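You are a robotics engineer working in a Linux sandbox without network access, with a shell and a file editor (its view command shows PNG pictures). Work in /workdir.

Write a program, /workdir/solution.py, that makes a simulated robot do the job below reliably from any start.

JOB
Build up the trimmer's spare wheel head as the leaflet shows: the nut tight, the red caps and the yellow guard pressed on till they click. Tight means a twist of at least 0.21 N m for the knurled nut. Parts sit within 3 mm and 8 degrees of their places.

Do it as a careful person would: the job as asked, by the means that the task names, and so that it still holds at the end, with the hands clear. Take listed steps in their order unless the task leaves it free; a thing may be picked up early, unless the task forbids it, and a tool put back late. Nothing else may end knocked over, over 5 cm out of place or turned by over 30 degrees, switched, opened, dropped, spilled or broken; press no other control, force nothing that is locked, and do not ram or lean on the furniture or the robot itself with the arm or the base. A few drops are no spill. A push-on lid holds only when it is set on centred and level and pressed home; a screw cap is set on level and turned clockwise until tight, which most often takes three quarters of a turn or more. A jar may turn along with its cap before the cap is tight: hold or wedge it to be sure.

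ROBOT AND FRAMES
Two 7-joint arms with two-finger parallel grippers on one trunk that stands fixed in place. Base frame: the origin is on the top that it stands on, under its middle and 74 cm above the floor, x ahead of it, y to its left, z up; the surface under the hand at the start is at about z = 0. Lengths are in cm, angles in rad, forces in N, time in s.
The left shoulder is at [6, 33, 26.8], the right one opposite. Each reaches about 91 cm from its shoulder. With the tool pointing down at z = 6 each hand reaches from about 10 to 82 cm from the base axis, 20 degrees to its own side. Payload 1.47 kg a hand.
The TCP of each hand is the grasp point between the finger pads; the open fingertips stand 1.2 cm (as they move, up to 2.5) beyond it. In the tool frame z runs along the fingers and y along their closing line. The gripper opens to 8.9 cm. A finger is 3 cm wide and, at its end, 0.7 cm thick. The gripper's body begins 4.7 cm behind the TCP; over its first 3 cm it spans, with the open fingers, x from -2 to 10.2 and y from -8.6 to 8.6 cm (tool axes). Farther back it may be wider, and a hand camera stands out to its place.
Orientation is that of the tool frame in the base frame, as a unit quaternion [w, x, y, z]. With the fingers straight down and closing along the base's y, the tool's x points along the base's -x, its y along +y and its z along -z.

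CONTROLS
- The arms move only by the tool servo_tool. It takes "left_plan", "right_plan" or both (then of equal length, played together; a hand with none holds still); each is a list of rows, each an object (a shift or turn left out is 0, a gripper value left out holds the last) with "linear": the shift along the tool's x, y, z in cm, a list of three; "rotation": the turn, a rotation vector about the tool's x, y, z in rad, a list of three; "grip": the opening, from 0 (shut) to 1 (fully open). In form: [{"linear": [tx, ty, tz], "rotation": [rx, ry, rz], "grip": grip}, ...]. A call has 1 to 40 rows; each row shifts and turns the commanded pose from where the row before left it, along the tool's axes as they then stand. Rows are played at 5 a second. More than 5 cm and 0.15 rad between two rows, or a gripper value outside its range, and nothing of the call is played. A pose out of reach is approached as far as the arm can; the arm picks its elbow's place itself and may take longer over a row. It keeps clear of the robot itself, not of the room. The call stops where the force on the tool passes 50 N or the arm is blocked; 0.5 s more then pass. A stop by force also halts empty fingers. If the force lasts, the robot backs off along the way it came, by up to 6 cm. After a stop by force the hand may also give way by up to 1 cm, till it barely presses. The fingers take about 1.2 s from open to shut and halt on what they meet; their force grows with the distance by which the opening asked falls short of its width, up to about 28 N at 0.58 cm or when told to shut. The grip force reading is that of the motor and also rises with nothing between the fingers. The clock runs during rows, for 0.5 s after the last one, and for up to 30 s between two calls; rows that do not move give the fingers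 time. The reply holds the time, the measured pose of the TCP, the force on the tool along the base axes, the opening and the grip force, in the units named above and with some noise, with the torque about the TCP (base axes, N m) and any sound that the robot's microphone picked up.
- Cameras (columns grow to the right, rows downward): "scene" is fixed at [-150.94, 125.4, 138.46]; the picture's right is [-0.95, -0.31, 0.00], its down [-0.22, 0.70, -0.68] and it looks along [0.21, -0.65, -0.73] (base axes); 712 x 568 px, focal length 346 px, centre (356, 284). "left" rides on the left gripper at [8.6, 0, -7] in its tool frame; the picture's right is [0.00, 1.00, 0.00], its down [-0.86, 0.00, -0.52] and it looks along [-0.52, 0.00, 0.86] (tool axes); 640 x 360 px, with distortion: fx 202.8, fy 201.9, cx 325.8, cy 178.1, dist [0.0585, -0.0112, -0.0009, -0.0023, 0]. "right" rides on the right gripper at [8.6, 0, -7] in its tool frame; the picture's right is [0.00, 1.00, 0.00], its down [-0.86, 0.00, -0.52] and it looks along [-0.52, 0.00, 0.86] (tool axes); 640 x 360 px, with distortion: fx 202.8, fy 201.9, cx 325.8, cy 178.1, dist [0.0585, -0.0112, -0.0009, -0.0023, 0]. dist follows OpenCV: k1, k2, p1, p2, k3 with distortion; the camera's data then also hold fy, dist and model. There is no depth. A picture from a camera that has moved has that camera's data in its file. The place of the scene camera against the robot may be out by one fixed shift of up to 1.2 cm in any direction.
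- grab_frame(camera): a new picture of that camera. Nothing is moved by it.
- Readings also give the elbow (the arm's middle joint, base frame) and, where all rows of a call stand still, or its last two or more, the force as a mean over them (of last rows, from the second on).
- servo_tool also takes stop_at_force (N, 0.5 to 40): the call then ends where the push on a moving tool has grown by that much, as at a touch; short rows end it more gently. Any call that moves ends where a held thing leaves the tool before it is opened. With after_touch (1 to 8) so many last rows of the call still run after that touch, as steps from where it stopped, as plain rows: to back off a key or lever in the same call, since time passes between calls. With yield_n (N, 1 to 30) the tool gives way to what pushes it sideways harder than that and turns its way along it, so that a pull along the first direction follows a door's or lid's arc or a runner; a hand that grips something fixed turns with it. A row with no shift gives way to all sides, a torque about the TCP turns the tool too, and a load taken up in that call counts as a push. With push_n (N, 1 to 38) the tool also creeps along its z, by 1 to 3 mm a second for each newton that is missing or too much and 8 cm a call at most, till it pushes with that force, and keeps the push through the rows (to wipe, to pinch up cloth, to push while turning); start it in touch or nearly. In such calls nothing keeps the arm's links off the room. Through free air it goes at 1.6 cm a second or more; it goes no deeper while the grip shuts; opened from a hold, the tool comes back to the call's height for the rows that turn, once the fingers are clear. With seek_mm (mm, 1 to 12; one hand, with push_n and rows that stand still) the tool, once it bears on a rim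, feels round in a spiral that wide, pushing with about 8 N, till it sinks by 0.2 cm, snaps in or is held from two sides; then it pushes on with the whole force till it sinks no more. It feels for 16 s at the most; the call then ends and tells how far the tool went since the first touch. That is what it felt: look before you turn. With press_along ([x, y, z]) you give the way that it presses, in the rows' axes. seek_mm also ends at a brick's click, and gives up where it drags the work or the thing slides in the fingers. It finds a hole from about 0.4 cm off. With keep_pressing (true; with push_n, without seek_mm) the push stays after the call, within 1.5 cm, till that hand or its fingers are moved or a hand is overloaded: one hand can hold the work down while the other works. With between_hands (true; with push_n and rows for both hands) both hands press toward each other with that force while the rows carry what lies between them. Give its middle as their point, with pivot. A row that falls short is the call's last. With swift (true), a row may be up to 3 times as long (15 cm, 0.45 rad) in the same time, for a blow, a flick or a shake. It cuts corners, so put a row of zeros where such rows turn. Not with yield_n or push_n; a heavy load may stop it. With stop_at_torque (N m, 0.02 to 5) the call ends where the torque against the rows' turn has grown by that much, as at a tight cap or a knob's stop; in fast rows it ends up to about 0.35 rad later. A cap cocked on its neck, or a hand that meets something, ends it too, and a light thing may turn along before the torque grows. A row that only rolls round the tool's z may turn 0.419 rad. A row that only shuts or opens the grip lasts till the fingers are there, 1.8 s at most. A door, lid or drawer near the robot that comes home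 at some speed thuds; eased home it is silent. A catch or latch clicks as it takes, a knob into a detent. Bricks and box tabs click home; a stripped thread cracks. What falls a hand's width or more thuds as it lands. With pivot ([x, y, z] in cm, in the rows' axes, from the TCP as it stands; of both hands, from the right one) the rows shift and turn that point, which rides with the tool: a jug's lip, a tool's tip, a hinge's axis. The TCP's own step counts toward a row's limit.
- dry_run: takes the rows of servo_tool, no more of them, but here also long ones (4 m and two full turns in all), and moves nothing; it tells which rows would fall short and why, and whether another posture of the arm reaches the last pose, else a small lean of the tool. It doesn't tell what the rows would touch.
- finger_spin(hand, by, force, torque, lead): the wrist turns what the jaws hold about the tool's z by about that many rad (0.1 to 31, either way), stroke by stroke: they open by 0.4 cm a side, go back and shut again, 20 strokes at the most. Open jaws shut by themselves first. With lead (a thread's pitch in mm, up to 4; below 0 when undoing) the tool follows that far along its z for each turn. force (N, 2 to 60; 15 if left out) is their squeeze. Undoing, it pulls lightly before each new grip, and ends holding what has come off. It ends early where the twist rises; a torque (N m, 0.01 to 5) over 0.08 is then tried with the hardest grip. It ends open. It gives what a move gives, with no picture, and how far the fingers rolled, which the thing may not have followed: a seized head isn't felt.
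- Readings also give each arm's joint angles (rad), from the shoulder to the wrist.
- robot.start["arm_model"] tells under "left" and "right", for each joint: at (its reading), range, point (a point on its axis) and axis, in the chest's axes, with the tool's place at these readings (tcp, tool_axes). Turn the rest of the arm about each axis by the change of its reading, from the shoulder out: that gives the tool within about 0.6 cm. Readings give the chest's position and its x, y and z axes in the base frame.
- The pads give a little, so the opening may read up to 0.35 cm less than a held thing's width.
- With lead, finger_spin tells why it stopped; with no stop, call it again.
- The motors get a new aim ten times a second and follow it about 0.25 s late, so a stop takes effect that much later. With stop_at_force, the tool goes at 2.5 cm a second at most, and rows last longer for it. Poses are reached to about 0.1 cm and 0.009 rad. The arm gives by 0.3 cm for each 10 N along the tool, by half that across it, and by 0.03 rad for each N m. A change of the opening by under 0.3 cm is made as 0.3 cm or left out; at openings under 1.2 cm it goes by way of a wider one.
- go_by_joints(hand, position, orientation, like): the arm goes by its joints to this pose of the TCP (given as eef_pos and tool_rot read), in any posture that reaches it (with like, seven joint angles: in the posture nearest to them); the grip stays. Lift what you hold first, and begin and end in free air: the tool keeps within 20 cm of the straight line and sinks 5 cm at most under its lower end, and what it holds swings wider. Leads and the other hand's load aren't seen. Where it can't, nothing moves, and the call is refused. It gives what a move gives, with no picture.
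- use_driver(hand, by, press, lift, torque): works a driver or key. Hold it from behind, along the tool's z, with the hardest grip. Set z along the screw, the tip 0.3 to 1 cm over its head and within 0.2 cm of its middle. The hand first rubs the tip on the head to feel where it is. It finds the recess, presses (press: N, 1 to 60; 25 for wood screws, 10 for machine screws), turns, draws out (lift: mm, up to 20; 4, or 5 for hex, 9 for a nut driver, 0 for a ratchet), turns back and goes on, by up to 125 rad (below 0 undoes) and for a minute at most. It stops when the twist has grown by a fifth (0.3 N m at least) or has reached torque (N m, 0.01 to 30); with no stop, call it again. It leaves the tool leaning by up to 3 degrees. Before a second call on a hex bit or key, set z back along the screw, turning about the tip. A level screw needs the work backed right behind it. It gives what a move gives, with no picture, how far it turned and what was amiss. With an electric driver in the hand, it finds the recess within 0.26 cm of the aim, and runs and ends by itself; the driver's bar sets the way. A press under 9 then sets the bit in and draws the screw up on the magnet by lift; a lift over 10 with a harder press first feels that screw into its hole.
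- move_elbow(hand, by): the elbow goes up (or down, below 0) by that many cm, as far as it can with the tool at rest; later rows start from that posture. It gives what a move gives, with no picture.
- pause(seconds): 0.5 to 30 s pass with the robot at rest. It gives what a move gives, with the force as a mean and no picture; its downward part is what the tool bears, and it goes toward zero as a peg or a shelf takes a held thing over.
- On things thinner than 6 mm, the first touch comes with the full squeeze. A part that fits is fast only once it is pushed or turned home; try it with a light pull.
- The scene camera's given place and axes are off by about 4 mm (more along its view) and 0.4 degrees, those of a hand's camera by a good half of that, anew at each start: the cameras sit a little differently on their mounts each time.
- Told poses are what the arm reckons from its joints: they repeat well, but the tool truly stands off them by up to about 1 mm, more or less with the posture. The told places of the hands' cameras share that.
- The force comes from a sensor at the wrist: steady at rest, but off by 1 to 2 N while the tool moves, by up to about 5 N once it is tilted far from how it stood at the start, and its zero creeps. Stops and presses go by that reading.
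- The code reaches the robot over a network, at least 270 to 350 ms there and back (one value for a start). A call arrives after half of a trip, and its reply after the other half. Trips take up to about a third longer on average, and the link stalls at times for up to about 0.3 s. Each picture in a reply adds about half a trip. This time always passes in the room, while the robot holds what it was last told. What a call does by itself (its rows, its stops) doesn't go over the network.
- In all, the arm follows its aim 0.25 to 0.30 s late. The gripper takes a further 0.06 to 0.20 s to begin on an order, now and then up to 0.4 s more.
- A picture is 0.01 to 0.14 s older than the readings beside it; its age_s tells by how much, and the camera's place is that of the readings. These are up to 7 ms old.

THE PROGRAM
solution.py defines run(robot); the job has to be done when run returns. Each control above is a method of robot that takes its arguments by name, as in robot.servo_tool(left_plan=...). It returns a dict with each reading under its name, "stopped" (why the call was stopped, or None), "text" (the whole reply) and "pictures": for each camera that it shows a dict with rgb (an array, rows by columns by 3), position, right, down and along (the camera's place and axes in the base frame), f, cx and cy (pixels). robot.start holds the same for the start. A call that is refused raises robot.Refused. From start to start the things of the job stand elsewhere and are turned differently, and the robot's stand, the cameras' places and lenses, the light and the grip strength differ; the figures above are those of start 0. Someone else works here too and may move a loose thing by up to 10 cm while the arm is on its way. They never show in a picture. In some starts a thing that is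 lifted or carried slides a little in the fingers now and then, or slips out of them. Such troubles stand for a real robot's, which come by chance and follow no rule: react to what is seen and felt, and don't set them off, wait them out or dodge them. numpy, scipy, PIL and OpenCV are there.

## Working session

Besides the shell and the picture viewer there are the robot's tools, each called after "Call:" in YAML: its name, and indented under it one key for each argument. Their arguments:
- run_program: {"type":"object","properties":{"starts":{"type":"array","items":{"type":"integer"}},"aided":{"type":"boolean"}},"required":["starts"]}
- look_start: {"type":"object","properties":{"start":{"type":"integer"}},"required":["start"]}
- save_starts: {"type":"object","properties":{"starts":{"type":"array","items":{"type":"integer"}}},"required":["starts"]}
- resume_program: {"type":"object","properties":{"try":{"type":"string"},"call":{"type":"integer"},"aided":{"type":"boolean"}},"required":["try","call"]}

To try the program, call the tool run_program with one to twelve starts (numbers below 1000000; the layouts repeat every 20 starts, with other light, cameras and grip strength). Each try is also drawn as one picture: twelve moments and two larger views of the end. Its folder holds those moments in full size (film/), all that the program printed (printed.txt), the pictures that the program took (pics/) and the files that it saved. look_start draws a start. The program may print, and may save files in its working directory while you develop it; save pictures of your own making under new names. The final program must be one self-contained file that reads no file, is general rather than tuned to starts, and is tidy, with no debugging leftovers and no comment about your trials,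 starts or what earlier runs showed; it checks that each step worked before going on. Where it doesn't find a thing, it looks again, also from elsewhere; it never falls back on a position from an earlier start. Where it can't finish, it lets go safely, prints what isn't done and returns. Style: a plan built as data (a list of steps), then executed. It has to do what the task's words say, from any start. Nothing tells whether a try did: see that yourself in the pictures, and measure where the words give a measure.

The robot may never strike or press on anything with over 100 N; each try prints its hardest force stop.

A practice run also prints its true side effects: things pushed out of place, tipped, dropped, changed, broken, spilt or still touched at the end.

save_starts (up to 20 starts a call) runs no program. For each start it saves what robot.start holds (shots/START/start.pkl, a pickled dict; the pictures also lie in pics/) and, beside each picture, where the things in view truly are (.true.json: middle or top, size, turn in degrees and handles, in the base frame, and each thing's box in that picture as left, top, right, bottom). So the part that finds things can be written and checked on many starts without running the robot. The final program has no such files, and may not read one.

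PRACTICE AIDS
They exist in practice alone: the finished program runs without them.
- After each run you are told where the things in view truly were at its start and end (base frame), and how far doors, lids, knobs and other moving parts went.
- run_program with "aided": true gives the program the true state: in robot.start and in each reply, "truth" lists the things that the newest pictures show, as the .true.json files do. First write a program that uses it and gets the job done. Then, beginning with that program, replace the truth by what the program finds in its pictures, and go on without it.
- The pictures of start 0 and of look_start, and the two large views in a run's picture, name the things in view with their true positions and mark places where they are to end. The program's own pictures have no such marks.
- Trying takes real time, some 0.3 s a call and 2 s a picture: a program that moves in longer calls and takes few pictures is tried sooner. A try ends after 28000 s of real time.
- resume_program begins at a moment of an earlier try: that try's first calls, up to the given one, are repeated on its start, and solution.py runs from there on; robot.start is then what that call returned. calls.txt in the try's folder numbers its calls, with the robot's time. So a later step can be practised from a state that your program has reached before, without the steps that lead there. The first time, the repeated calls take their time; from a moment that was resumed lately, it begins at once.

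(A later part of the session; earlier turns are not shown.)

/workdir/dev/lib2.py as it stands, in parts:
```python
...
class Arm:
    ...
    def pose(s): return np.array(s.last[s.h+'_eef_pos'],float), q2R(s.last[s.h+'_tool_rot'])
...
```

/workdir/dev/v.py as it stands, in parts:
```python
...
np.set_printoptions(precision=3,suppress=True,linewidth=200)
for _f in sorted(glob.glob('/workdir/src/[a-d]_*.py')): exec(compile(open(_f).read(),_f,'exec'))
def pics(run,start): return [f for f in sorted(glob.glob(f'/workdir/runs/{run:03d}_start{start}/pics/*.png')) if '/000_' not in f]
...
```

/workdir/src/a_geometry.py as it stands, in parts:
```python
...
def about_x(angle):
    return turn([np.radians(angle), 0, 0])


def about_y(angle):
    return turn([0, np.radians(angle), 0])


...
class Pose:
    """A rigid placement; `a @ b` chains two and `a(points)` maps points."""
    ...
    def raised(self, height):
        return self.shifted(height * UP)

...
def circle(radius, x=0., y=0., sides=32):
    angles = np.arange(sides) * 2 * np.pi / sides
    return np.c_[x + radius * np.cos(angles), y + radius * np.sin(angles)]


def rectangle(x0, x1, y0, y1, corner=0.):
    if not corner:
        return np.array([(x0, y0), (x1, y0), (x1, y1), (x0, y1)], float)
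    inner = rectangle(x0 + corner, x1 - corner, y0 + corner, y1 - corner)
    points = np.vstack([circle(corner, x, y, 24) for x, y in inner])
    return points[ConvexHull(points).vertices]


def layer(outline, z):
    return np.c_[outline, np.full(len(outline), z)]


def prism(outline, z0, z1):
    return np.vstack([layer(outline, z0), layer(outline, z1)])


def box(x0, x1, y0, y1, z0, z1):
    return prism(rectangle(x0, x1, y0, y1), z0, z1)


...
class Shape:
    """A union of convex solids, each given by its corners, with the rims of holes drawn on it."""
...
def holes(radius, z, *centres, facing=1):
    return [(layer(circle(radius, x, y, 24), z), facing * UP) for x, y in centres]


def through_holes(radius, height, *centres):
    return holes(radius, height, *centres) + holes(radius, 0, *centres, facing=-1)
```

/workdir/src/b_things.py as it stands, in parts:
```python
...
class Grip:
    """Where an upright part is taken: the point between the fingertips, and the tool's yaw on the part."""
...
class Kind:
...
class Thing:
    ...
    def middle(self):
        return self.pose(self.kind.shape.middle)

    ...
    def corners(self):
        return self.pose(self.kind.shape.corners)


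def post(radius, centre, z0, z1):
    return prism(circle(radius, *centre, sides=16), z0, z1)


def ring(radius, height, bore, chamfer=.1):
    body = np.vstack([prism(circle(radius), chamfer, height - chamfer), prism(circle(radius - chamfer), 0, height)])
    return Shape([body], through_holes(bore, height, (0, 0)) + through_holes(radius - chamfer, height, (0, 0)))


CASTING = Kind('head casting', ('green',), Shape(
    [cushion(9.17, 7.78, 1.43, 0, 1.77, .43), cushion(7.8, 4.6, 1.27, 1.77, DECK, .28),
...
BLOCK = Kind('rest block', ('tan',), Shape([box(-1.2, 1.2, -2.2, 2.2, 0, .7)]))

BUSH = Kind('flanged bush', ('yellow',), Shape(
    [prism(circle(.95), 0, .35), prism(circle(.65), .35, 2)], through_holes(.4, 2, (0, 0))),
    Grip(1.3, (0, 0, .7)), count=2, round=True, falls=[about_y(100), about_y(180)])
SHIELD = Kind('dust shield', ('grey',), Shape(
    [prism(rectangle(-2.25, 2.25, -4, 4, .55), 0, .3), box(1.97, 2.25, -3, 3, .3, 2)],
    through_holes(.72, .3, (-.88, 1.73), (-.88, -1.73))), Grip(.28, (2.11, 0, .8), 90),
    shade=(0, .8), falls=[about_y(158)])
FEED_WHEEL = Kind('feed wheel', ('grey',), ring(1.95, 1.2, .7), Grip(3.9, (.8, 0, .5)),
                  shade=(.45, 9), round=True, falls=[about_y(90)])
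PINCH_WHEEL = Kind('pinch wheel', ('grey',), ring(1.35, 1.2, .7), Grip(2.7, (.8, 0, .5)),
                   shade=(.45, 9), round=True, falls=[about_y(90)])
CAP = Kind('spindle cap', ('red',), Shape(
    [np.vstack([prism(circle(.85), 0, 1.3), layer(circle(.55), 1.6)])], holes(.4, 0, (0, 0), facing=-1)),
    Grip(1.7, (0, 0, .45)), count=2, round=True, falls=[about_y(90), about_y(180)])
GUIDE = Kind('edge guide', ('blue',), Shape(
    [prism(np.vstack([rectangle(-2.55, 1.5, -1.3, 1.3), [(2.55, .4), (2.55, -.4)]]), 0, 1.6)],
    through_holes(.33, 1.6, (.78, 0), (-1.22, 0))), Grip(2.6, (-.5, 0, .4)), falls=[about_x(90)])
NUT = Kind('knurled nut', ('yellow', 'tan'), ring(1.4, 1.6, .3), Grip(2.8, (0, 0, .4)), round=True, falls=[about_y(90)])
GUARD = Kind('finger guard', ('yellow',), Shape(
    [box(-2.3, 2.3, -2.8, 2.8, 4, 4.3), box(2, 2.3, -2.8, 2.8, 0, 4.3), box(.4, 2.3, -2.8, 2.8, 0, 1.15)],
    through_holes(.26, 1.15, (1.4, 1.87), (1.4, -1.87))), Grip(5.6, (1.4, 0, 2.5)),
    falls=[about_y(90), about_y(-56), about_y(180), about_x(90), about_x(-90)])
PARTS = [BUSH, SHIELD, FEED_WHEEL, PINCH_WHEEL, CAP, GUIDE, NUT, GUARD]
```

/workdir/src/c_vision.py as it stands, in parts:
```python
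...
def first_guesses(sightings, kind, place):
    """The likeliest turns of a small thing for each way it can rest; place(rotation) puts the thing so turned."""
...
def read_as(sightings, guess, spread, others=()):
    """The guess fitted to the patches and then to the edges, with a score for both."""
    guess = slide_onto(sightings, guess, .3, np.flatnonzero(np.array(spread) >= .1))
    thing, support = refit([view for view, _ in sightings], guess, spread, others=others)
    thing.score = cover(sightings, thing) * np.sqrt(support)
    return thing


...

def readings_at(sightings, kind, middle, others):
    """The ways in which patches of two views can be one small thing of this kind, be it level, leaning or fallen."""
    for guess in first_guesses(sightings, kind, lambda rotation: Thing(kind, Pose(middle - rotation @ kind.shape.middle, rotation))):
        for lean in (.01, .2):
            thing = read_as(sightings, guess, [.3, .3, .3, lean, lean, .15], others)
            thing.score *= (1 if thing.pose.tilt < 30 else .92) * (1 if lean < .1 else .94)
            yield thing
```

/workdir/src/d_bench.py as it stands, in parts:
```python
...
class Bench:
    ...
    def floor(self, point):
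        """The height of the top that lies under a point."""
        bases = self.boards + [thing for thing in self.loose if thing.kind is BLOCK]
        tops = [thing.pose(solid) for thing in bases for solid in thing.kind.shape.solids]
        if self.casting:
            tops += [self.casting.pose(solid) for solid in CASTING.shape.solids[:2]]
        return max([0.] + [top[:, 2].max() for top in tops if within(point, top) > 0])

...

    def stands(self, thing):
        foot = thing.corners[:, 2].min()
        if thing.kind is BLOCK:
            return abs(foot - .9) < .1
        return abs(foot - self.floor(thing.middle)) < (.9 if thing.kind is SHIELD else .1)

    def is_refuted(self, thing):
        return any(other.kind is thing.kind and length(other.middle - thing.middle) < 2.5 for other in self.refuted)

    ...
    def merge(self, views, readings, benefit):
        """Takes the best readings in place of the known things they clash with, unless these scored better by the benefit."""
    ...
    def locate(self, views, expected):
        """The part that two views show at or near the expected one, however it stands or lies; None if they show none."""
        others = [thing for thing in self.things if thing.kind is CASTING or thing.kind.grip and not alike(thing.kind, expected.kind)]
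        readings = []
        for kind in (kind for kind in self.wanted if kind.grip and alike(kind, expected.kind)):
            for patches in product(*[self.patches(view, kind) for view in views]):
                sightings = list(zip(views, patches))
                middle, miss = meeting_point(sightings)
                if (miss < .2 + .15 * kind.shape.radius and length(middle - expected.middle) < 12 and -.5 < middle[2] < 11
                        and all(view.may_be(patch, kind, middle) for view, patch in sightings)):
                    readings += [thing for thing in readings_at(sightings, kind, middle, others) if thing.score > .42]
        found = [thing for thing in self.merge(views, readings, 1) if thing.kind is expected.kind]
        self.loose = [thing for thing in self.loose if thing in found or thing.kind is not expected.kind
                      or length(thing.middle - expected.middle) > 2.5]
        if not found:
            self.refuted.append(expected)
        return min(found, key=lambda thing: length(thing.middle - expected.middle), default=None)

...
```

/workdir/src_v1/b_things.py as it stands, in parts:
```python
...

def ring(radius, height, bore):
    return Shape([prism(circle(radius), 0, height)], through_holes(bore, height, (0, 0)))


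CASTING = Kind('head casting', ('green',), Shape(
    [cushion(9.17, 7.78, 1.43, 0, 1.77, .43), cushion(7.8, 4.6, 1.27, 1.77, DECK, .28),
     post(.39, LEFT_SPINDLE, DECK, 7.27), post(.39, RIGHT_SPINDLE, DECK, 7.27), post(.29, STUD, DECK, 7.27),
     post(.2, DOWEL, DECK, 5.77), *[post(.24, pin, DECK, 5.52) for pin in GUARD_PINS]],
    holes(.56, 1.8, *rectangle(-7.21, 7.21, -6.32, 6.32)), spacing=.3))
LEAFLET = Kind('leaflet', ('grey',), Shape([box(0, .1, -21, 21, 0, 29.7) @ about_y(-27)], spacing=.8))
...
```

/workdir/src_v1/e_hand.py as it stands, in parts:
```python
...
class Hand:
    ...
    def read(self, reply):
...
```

View /tmp/a.png

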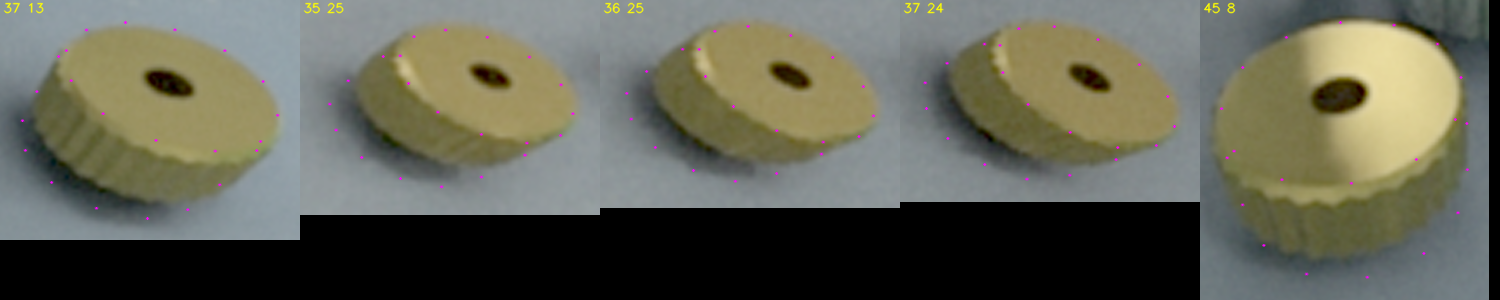

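```bash
cd /workdir && cat > dev/ed.py <<'E'
def sub(f,a,b,cnt=1):
    s=open(f).read(); assert a in s,(f,a); open(f,'w').write(s.replace(a,b,cnt))
def between(f,a,b,new):
    s=open(f).read(); i=s.index(a); j=s.index(b,i) if b else len(s); open(f,'w').write(s[:i]+new+s[j:])
G,B,V,D,H,J=['/workdir/src/'+n+'.py' for n in 'a_geometry b_things c_vision d_bench e_hand f_job'.split()]
E
python3 - <<'E'
exec(open('dev/ed.py').read())
between(B,"def ring(","CASTING = Kind",'''def ring(radius, height, bore):
    return Shape([prism(circle(radius), 0, height)], through_holes(bore, height, (0, 0)))


def chamfered(radius, z0, z1, chamfer):
    return np.vstack([prism(circle(radius), z0, z1 - chamfer), layer(circle(radius - chamfer), z1)])


''')
between(B,"BUSH = Kind(","PARTS = [",'''BUSH = Kind('flanged bush', ('yellow',), Shape(
    [chamfered(.95, 0, .42, .06), chamfered(.64, .42, 2, .06)], through_holes(.4, 2, (0, 0))),
    Grip(1.3, (0, 0, .75)), count=2, round=True, falls=[about_y(100), about_y(180)])
SHIELD = Kind('dust shield', ('grey',), Shape(
    [prism(rectangle(-2.25, 2.25, -4.02, 4.02, .55), 0, .18), box(2, 2.27, -2.75, 2.75, .18, 1.92)],
    through_holes(.73, .18, (-.75, 1.73), (-.75, -1.73))), Grip(.27, (2.135, 0, .7), 90), shade=(0, .8))
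FEED_WHEEL = Kind('feed wheel', ('grey',), ring(1.91, 1.2, .68), Grip(3.85, (.8, 0, .5)),
                  shade=(.45, 9), round=True, falls=[about_y(90)])
PINCH_WHEEL = Kind('pinch wheel', ('grey',), ring(1.29, 1.2, .68), Grip(2.7, (.8, 0, .5)),
                   shade=(.45, 9), round=True, falls=[about_y(90)])
CAP = Kind('spindle cap', ('red',), Shape(
    [np.vstack([prism(circle(.85), 0, 1.27), layer(circle(.47), 1.6)])], holes(.4, 0, (0, 0), facing=-1)),
    Grip(1.7, (0, 0, .45)), count=2, round=True, falls=[about_y(90), about_y(180)])
GUIDE = Kind('edge guide', ('blue',), Shape(
    [prism(np.vstack([rectangle(-2.55, 1.52, -1.3, 1.3), [(2.55, .42), (2.55, -.42)]]), 0, 1.6)],
    through_holes(.31, 1.6, (.85, 0), (-1.15, 0))), Grip(2.6, (-.5, 0, .4)), falls=[about_x(90)])
NUT = Kind('knurled nut', ('yellow', 'tan'), Shape(
    [chamfered(1.38, .5, 1.6, .1), prism(circle(.7), 0, .5)], through_holes(.3, 1.6, (0, 0)) + holes(1.28, 1.6, (0, 0))),
    Grip(2.8, (0, 0, .5)), round=True, falls=[about_y(90), about_y(180)])
GUARD = Kind('finger guard', ('yellow',), Shape(
    [box(-2.3, 2.3, -2.8, 2.8, 4.1, 4.25), box(1.95, 2.3, -2.8, 2.8, 0, 4.1), box(.37, 2.3, -2.8, 2.8, 0, 1.22)],
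    through_holes(.26, 1.22, (1.4, 1.87), (1.4, -1.87))), Grip(5.6, (1.4, 0, 2.5)),
    falls=[about_y(90), about_y(-56), about_y(180), about_x(90), about_x(-90)])
''')
between('dev/dims.py',"'nut':","'cap':","""'nut':(NUT,dict(r=1.38,c=.1,z=.5,b=.3),lambda r,c,z,b:Shape([chamfered(r,z,1.6,c),prism(circle(.7),0,z)],through_holes(b,1.6,(0,0))+holes(r-c,1.6,(0,0)))),
""")
between(V,"def readings_at(",None,'''def readings_at(sightings, kind, middle, floor, others):
    """The ways in which patches of two views can be one small thing of this kind, be it level, leaning or fallen."""
    for guess in first_guesses(sightings, kind, lambda rotation: Thing(kind, Pose(middle - rotation @ kind.shape.middle, rotation))):
        leaning = read_as(sightings, guess, [.3, .3, .3, .2, .2, .15], others)
        flat = read_as(sightings, guess, [.3, .3, .3, .01, .01, .15], others)
        if abs(flat.foot - floor) < .5:
            flat = read_as(sightings, Thing(kind, flat.pose.raised(floor - flat.foot)), [.2, .2, .05, .003, .003, .05], others)
        for thing, odds in ((flat, 1), (leaning, 1 if kind is SHIELD else .93)):
            thing.score *= odds * (1 if thing.pose.tilt < 30 else .92)
            if thing.foot > floor - .5:
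                yield thing
''')
sub(B,'''        return self.pose(self.kind.shape.corners)
''','''        return self.pose(self.kind.shape.corners)

    @property
    def foot(self):
        return self.corners[:, 2].min()

    @property
    def top(self):
        return self.corners[:, 2].max()
''')
sub(D,"readings += [thing for thing in readings_at(sightings, kind, middle, others) if thing.score > .42]",
      "readings += readings_at(sightings, kind, middle, min(self.floor(middle), middle[2]), others)")
sub(D,"found = [thing for thing in self.merge(views, readings, 1) if thing.kind is expected.kind]",
      "fresh = self.merge(views, [thing for thing in readings if thing.score > .42], 1)\n        found = [thing for thing in fresh if thing.kind is expected.kind]")
between(D,"    def stands(self","    def is_refuted",'''    def stands(self, thing):
        if thing.kind is BLOCK:
            return abs(thing.foot - .9) < .1
        return abs(thing.foot - self.floor(thing.middle)) < (.9 if thing.kind is SHIELD else .1)

''')
E
python3 dev/dims.py nut 13_0 13_3 13_7 | tail -2; python3 dev/loc.py 13 0 | tail -9; python3 dev/loc.py 13 3 | head -18
```

```text
start 0.598
nut 0.651 {'r': 1.38, 'c': 0.075, 'z': 0.675, 'b': 0.3} z [0.9  1.01 0.92 0.91]
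[143, 145] flanged bush [ 0.022 -0.022  0.008] y6 t0.0 s0.63 ([36.1, -35.2, 2.2], -111.0, 0) 1.7s
[148, 150] flanged bush [-0.035  0.069  0.038] y-7 t0.3 s0.72 ([36.1, -35.2, 2.2], -111.0, 0) 0.9s
[153, 155] feed wheel [-0.099  0.104  0.009] y-4 t0.3 s0.61 ([36.2, -36.1, 0.6], -174.0, 0) 0.8s
[158, 160] feed wheel [-0.097  0.119  0.025] y-2 t0.1 s0.60 ([36.2, -36.1, 0.6], -174.0, 0) 0.8s
[163, 165] feed wheel [-0.109  0.11   0.025] y0 t0.2 s0.60 ([36.2, -36.1, 0.6], -174.0, 0) 0.7s
[168, 170] feed wheel [-0.095  0.106  0.021] y2 t0.3 s0.60 ([36.2, -36.1, 0.6], -174.0, 0) 0.8s
[173, 175] feed wheel [-0.09   0.122  0.02 ] y-3 t0.3 s0.63 ([36.2, -36.1, 0.6], -174.0, 0) 0.8s
[178, 180] feed wheel [-0.074  0.089 -0.028] y-0 t0.1 s0.64 ([36.2, -36.1, 0.6], -174.0, 0) 0.8s
[183, 185] feed wheel [-0.12   0.103 -0.002] y1 t0.3 s0.63 ([36.2, -36.1, 0.6], -174.0, 0) 0.8s
[35, 37] flanged bush [-0.01  -0.004  0.004] y1 t0.1 s0.74 ([15.3, 16.5, 1.0], -99.0, 0) 0.6s
[40, 42] flanged bush [-0.082 -0.026  0.033] y13 t0.2 s0.74 ([15.3, 16.5, 1.0], -99.0, 0) 0.8s
[61, 63] flanged bush [ 0.085 -0.021  0.028] y-19 t0.1 s0.72 ([20.3, -33.4, 1.9], 145.0, 0) 0.9s
[82, 84] flanged bush [-0.073 -0.082 -0.028] y13 t0.0 s0.80 ([27.9, 48.0, 1.0], 7.0, 0) 0.8s
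[111, 113] flanged bush [ 0.117  0.022 -0.001] y-1 t0.1 s0.70 ([31.9, -32.1, 1.9], 156.0, 0) 0.7s
[138, 140] dust shield [-0.144 -0.119  0.078] y2 t1.3 s0.76 ([33.0, 26.9, 2.6], -88.0, 0) 0.4s
[164, 166] dust shield [-0.05  -0.083 -0.377] y-1 t10.1 s0.70 ([28.9, 1.9, 6.0], -91.0, 11) 0.6s
[193, 195] dust shield [-0.173 -0.028 -0.064] y0 t6.7 s0.60 ([28.9, 1.9, 6.0], -90.0, 11) 0.5s
[220, 222] dust shield [-0.137 -0.108 -0.305] y-0 t9.8 s0.69 ([29.0, 1.9, 6.0], -90.0, 11) 0.4s
[248, 250] dust shield [-0.209 -0.104 -0.084] y-0 t5.0 s0.64 ([29.0, 1.9, 6.0], -90.0, 11) 0.4s
[268, 270] dust shield [-0.123 -0.112 -0.022] y78 t0.6 s0.84 ([32.0, 50.1, 1.0], -12.0, 0) 0.5s
[292, 294] dust shield [-0.184 -0.004 -0.069] y-1 t3.7 s0.61 ([28.9, 1.8, 6.0], -91.0, 11) 0.4s
[319, 321] feed wheel [ 0.079 -0.001 -0.004] y11 t0.3 s0.72 ([20.3, -23.7, 1.5], -4.0, 0) 0.7s
[339, 341] feed wheel [0.145 0.046 0.019] y2 t0.3 s0.71 ([31.9, -30.0, 1.5], -31.0, 0) 1.2s
[364, 366] pinch wheel [ 0.13  -0.003 -0.01 ] y-4 t0.3 s0.72 ([32.9, -21.8, 1.5], 8.0, 0) 0.4s
[390, 392] spindle cap [0.077 0.013 0.023] y2 t0.2 s0.78 ([24.3, -30.3, 1.7], -10.0, 0) 0.4s
[409, 411] spindle cap [-0.139  0.006  0.031] y1 t0.2 s0.67 ([23.8, 34.7, 1.7], -112.0, 0) 0.4s
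[421, 423] spindle cap [ 0.108 -0.066  0.031] y8 t0.3 s0.74 ([32.0, -29.9, 1.7], -19.0, 0) 0.4s
```

```bash
cd /workdir; wc -l src/*.py dev/*.py; cat src/a_geometry.py src/b_things.py
```

```text
   217 src/a_geometry.py
   103 src/b_things.py
   320 src/c_vision.py
   181 src/d_bench.py
   185 src/e_hand.py
   449 src/f_job.py
    40 dev/bundle.py
    40 dev/cam.py
    19 dev/casting_param.py
    56 dev/dims.py
     5 dev/ed.py
    74 dev/fake.py
    79 dev/footer.py
    34 dev/kin.py
    39 dev/lib0.py
    41 dev/lib1.py
    59 dev/lib2.py
    22 dev/loc.py
    19 dev/show.py
    31 dev/t1.py
    22 dev/t2.py
    10 dev/t3.py
    43 dev/v.py
  2088 total
"""Builds up the trimmer's spare wheel head, following its leaflet.

Lengths are in cm, angles in degrees, forces in N. Every thing has its own frame,
with the origin in the middle of its underside and, once assembled, the casting's axes.
"""
from dataclasses import dataclass, field
from functools import lru_cache
from itertools import islice, product

import cv2
import numpy as np
from scipy.spatial import ConvexHull
from scipy.spatial.transform import Rotation


# ---------------------------------------------------------------- geometry

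UP = np.array([0., 0., 1.])
POINTING_DOWN = np.diag([-1., 1., -1.])


def turn(vector):
    """Rotation matrix of a rotation vector in rad."""
    return cv2.Rodrigues(np.asarray(vector, float))[0]


def turn_vector(matrix):
    return Rotation.from_matrix(matrix).as_rotvec()


def about_z(angle):
    return turn([0, 0, np.radians(angle)])


def about_x(angle):
    return turn([np.radians(angle), 0, 0])


def about_y(angle):
    return turn([0, np.radians(angle), 0])


def wrap(angle):
    return (angle + 180) % 360 - 180


def heading(vector):
    return np.degrees(np.arctan2(vector[1], vector[0]))


def length(vector):
    return np.linalg.norm(vector, axis=-1)


def unit(vector):
    return vector / (length(vector)[..., None] + 1e-9)


def lean_and_yaw(matrix):
    """Splits a rotation into a turn about z followed by a lean (a level rotation vector)."""
    axis = np.cross(UP, matrix[:, 2])
    size = length(axis)
    lean = np.arctan2(size, matrix[2, 2]) * (axis / size if size > 1e-9 else np.array([1., 0, 0]))
    return lean, heading((turn(-lean) @ matrix)[:, 0])


class Pose:
    """A rigid placement; `a @ b` chains two and `a(points)` maps points."""

    def __init__(self, p=(0, 0, 0), R=np.eye(3)):
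        self.p, self.R = np.array(p, float), np.array(R, float)

    def __call__(self, points):
        return np.asarray(points, float) @ self.R.T + self.p

    def __matmul__(self, other):
        return Pose(self(other.p), self.R @ other.R)

    def inverse(self):
        return Pose(-self.p @ self.R, self.R.T)

    def nudged(self, twist):
        """Shifted by twist[:3] and turned by twist[3:] about its own origin, in the outer axes."""
        return Pose(self.p + twist[:3], turn(twist[3:6]) @ self.R)

    def shifted(self, shift):
        return Pose(self.p + shift, self.R)

    def raised(self, height):
        return self.shifted(height * UP)

    @property
    def yaw(self):
        return lean_and_yaw(self.R)[1]

    @property
    def tilt(self):
        return np.degrees(np.arccos(np.clip(self.R[2, 2], -1, 1)))


def level(x, y, z, yaw=0.):
    return Pose((x, y, z), about_z(yaw))


def tool_pose(p, yaw, pitch=0.):
    """The tool pointing down. At yaw 0 the camera is on the -x side; pitch lowers that side."""
    return Pose(p, about_z(yaw) @ about_y(-pitch) @ POINTING_DOWN)


def circle(radius, x=0., y=0., sides=32):
    angles = np.arange(sides) * 2 * np.pi / sides
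    return np.c_[x + radius * np.cos(angles), y + radius * np.sin(angles)]


def rectangle(x0, x1, y0, y1, corner=0.):
    if not corner:
        return np.array([(x0, y0), (x1, y0), (x1, y1), (x0, y1)], float)
    inner = rectangle(x0 + corner, x1 - corner, y0 + corner, y1 - corner)
    points = np.vstack([circle(corner, x, y, 24) for x, y in inner])
    return points[ConvexHull(points).vertices]


def layer(outline, z):
    return np.c_[outline, np.full(len(outline), z)]


def prism(outline, z0, z1):
    return np.vstack([layer(outline, z0), layer(outline, z1)])


def box(x0, x1, y0, y1, z0, z1):
    return prism(rectangle(x0, x1, y0, y1), z0, z1)


def cushion(half_x, half_y, corner, z0, z1, fillet):
    """A block with rounded corners and a rounded top edge."""
    def outline(inset):
        return rectangle(inset - half_x, half_x - inset, inset - half_y, half_y - inset, corner - inset)
    arc = np.radians([0, 22.5, 45, 67.5, 90])
    return np.vstack([layer(outline(0), z0)] + [
        layer(outline(fillet * (1 - np.cos(a))), z1 - fillet * (1 - np.sin(a))) for a in arc])


class Shape:
    """A union of convex solids, each given by its corners, with the rims of holes drawn on it."""

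    def __init__(self, solids, rims=(), spacing=.2):
        self.solids = solids
        self.corners = np.vstack(solids)
        self.middle = (self.corners.min(0) + self.corners.max(0)) / 2
        self.radius = length(self.corners - self.middle).max()
        self.planes, edges = [], []
        for corners in solids:
            hull = ConvexHull(corners)
            normals = hull.equations[:, :3]
            self.planes.append(np.unique(hull.equations.round(5) + 0., axis=0))
            for face, neighbours in enumerate(hull.neighbors):
                for k, other in enumerate(neighbours):
                    if face < other and normals[face] @ normals[other] < .9999:
                        ends = corners[np.delete(hull.simplices[face], k)]
                        edges.append((*ends, normals[face], normals[other]))
        for rim, normal in rims:
            edges += [(a, b, normal, normal) for a, b in zip(rim, np.roll(rim, 1, axis=0))]
        samples = []
        for a, b, first, second in edges:
            count = int(np.ceil(length(b - a) / spacing))
            samples += [(a + (b - a) * (i + .5) / count, (b - a) / count, first, second) for i in range(count)]
        self.points, self.steps, self.first, self.second = np.array(samples).transpose(1, 0, 2)
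        bend = (self.first * self.second).sum(1)
        self.drawn = (bend < .7) | (bend > .9999)

    def edges(self, eye):
        """Indices of the edge points that can be seen from eye."""
        rays = eye - self.points
        first, second = (rays * self.first).sum(1) > 0, (rays * self.second).sum(1) > 0
        index = np.flatnonzero((first != second) | (first & self.drawn))
        return index[~self.hides(eye, self.points[index], -.02)]

    def hides(self, eye, points, margin=0.):
        """Tells for each point whether this shape, grown by margin, stands between it and eye."""
        hidden = np.zeros(len(points), bool)
        for planes in self.planes:
            start = planes[:, :3] @ eye + planes[:, 3] - margin
            rate = (points - eye) @ planes[:, :3].T
            cross = -start / np.where(np.abs(rate) < 1e-9, 1e-9, rate)
            enter = np.where(rate <= -1e-9, cross, 0).max(1, initial=0)
            leave = np.where(rate > -1e-9, cross, 1).min(1, initial=1)
            hidden |= enter < leave
        return hidden

    def contains(self, points):
        """Tells whether any of the points lies inside this shape."""
        for corners, planes in zip(self.solids, self.planes):
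            near = points[((points > corners.min(0)) & (points < corners.max(0))).all(1)]
            if len(near) and (near @ planes[:, :3].T + planes[:, 3]).max(1).min() < 0:
                return True
        return False


def collides(shape, pose, things):
    """Tells whether a shape so placed cuts into one of the things."""
    corners = pose(shape.corners)
    low, high = corners.min(0), corners.max(0)
    for thing in things:
        if (thing.corners.min(0) < high).all() and (thing.corners.max(0) > low).all():
            other, relative = thing.kind.shape, pose.inverse() @ thing.pose
            if shape.contains(relative(other.points)) or other.contains(relative.inverse()(shape.points)):
                return True
    return False


def holes(radius, z, *centres, facing=1):
    return [(layer(circle(radius, x, y, 24), z), facing * UP) for x, y in centres]


def through_holes(radius, height, *centres):
    return holes(radius, height, *centres) + holes(radius, 0, *centres, facing=-1)


# ---------------------------------------------------------------- the things of the job

DECK = 4.6
LEFT_SPINDLE, RIGHT_SPINDLE, STUD, DOWEL = (0., 1.455), (0., -2.), (-5.81, -.57), (-3.81, -.57)
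GUARD_PINS = [(4.47, 1.87), (4.47, -1.87)]

# Middle and spread of each colour, as the logarithms of red and of blue over green, less the bench's.
COLOURS = {
    'bench': ((0, 0), (.05, .05)), 'green': ((-.33, -.42), (.15, .17)), 'slate': ((.115, .27), (.035, .04)),
    'grey': ((.215, .19), (.04, .05)), 'red': ((1.1, .16), (.25, .12)), 'blue': ((-.25, .8), (.13, .2)),
    'yellow': ((.38, -.65), (.09, .3)), 'tan': ((.41, -.11), (.05, .06))}


@dataclass
class Grip:
    """Where an upright part is taken: the point between the fingertips, and the tool's yaw on the part."""
    width: float
    tips: tuple
    yaw: float = 0.


@dataclass(eq=False)
class Kind:
    name: str
    colours: tuple
    shape: Shape
    grip: Grip = None
    count: int = 1
    shade: tuple = (0, 9)                           # the range of its brightness, with the bench's as 1
    round: bool = False
    falls: list = field(default_factory=list)       # the other ways it can come to rest, as rotations


@dataclass(eq=False)
class Thing:
    kind: Kind
    pose: Pose
    score: float = 1.

    @property
    def middle(self):
        return self.pose(self.kind.shape.middle)

    @property
    def corners(self):
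        return self.pose(self.kind.shape.corners)

    @property
    def foot(self):
        return self.corners[:, 2].min()

    @property
    def top(self):
        return self.corners[:, 2].max()


def post(radius, centre, z0, z1):
    return prism(circle(radius, *centre, sides=16), z0, z1)


def ring(radius, height, bore):
    return Shape([prism(circle(radius), 0, height)], through_holes(bore, height, (0, 0)))


def chamfered(radius, z0, z1, chamfer):
    return np.vstack([prism(circle(radius), z0, z1 - chamfer), layer(circle(radius - chamfer), z1)])


CASTING = Kind('head casting', ('green',), Shape(
    [cushion(9.17, 7.78, 1.43, 0, 1.77, .43), cushion(7.8, 4.6, 1.27, 1.77, DECK, .28),
     post(.39, LEFT_SPINDLE, DECK, 7.27), post(.39, RIGHT_SPINDLE, DECK, 7.27), post(.29, STUD, DECK, 7.27),
     post(.2, DOWEL, DECK, 5.77), *[post(.24, pin, DECK, 5.52) for pin in GUARD_PINS]],
    holes(.56, 1.8, *rectangle(-7.21, 7.21, -6.32, 6.32)), spacing=.3))
LEAFLET = Kind('leaflet', ('grey',), Shape([box(0, .1, -21, 21, 0, 29.7) @ about_y(-27)], spacing=.8))
BOARD = Kind('board', ('slate',), Shape([box(-11, 11, -11, 11, 0, .9)], spacing=.6), count=2)
BLOCK = Kind('rest block', ('tan',), Shape([box(-1.2, 1.2, -2.2, 2.2, 0, .7)]))

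BUSH = Kind('flanged bush', ('yellow',), Shape(
    [chamfered(.95, 0, .42, .06), chamfered(.64, .42, 2, .06)], through_holes(.4, 2, (0, 0))),
    Grip(1.3, (0, 0, .75)), count=2, round=True, falls=[about_y(100), about_y(180)])
SHIELD = Kind('dust shield', ('grey',), Shape(
    [prism(rectangle(-2.25, 2.25, -4.02, 4.02, .55), 0, .18), box(2, 2.27, -2.75, 2.75, .18, 1.92)],
    through_holes(.73, .18, (-.75, 1.73), (-.75, -1.73))), Grip(.27, (2.135, 0, .7), 90), shade=(0, .8))
FEED_WHEEL = Kind('feed wheel', ('grey',), ring(1.91, 1.2, .68), Grip(3.85, (.8, 0, .5)),
                  shade=(.45, 9), round=True, falls=[about_y(90)])
PINCH_WHEEL = Kind('pinch wheel', ('grey',), ring(1.29, 1.2, .68), Grip(2.7, (.8, 0, .5)),
                   shade=(.45, 9), round=True, falls=[about_y(90)])
CAP = Kind('spindle cap', ('red',), Shape(
    [np.vstack([prism(circle(.85), 0, 1.27), layer(circle(.47), 1.6)])], holes(.4, 0, (0, 0), facing=-1)),
    Grip(1.7, (0, 0, .45)), count=2, round=True, falls=[about_y(90), about_y(180)])
GUIDE = Kind('edge guide', ('blue',), Shape(
    [prism(np.vstack([rectangle(-2.55, 1.52, -1.3, 1.3), [(2.55, .42), (2.55, -.42)]]), 0, 1.6)],
    through_holes(.31, 1.6, (.85, 0), (-1.15, 0))), Grip(2.6, (-.5, 0, .4)), falls=[about_x(90)])
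NUT = Kind('knurled nut', ('yellow', 'tan'), Shape(
    [chamfered(1.38, .5, 1.6, .1), prism(circle(.7), 0, .5)], through_holes(.3, 1.6, (0, 0)) + holes(1.28, 1.6, (0, 0))),
    Grip(2.8, (0, 0, .5)), round=True, falls=[about_y(90), about_y(180)])
GUARD = Kind('finger guard', ('yellow',), Shape(
    [box(-2.3, 2.3, -2.8, 2.8, 4.1, 4.25), box(1.95, 2.3, -2.8, 2.8, 0, 4.1), box(.37, 2.3, -2.8, 2.8, 0, 1.22)],
    through_holes(.26, 1.22, (1.4, 1.87), (1.4, -1.87))), Grip(5.6, (1.4, 0, 2.5)),
    falls=[about_y(90), about_y(-56), about_y(180), about_x(90), about_x(-90)])
PARTS = [BUSH, SHIELD, FEED_WHEEL, PINCH_WHEEL, CAP, GUIDE, NUT, GUARD]
```

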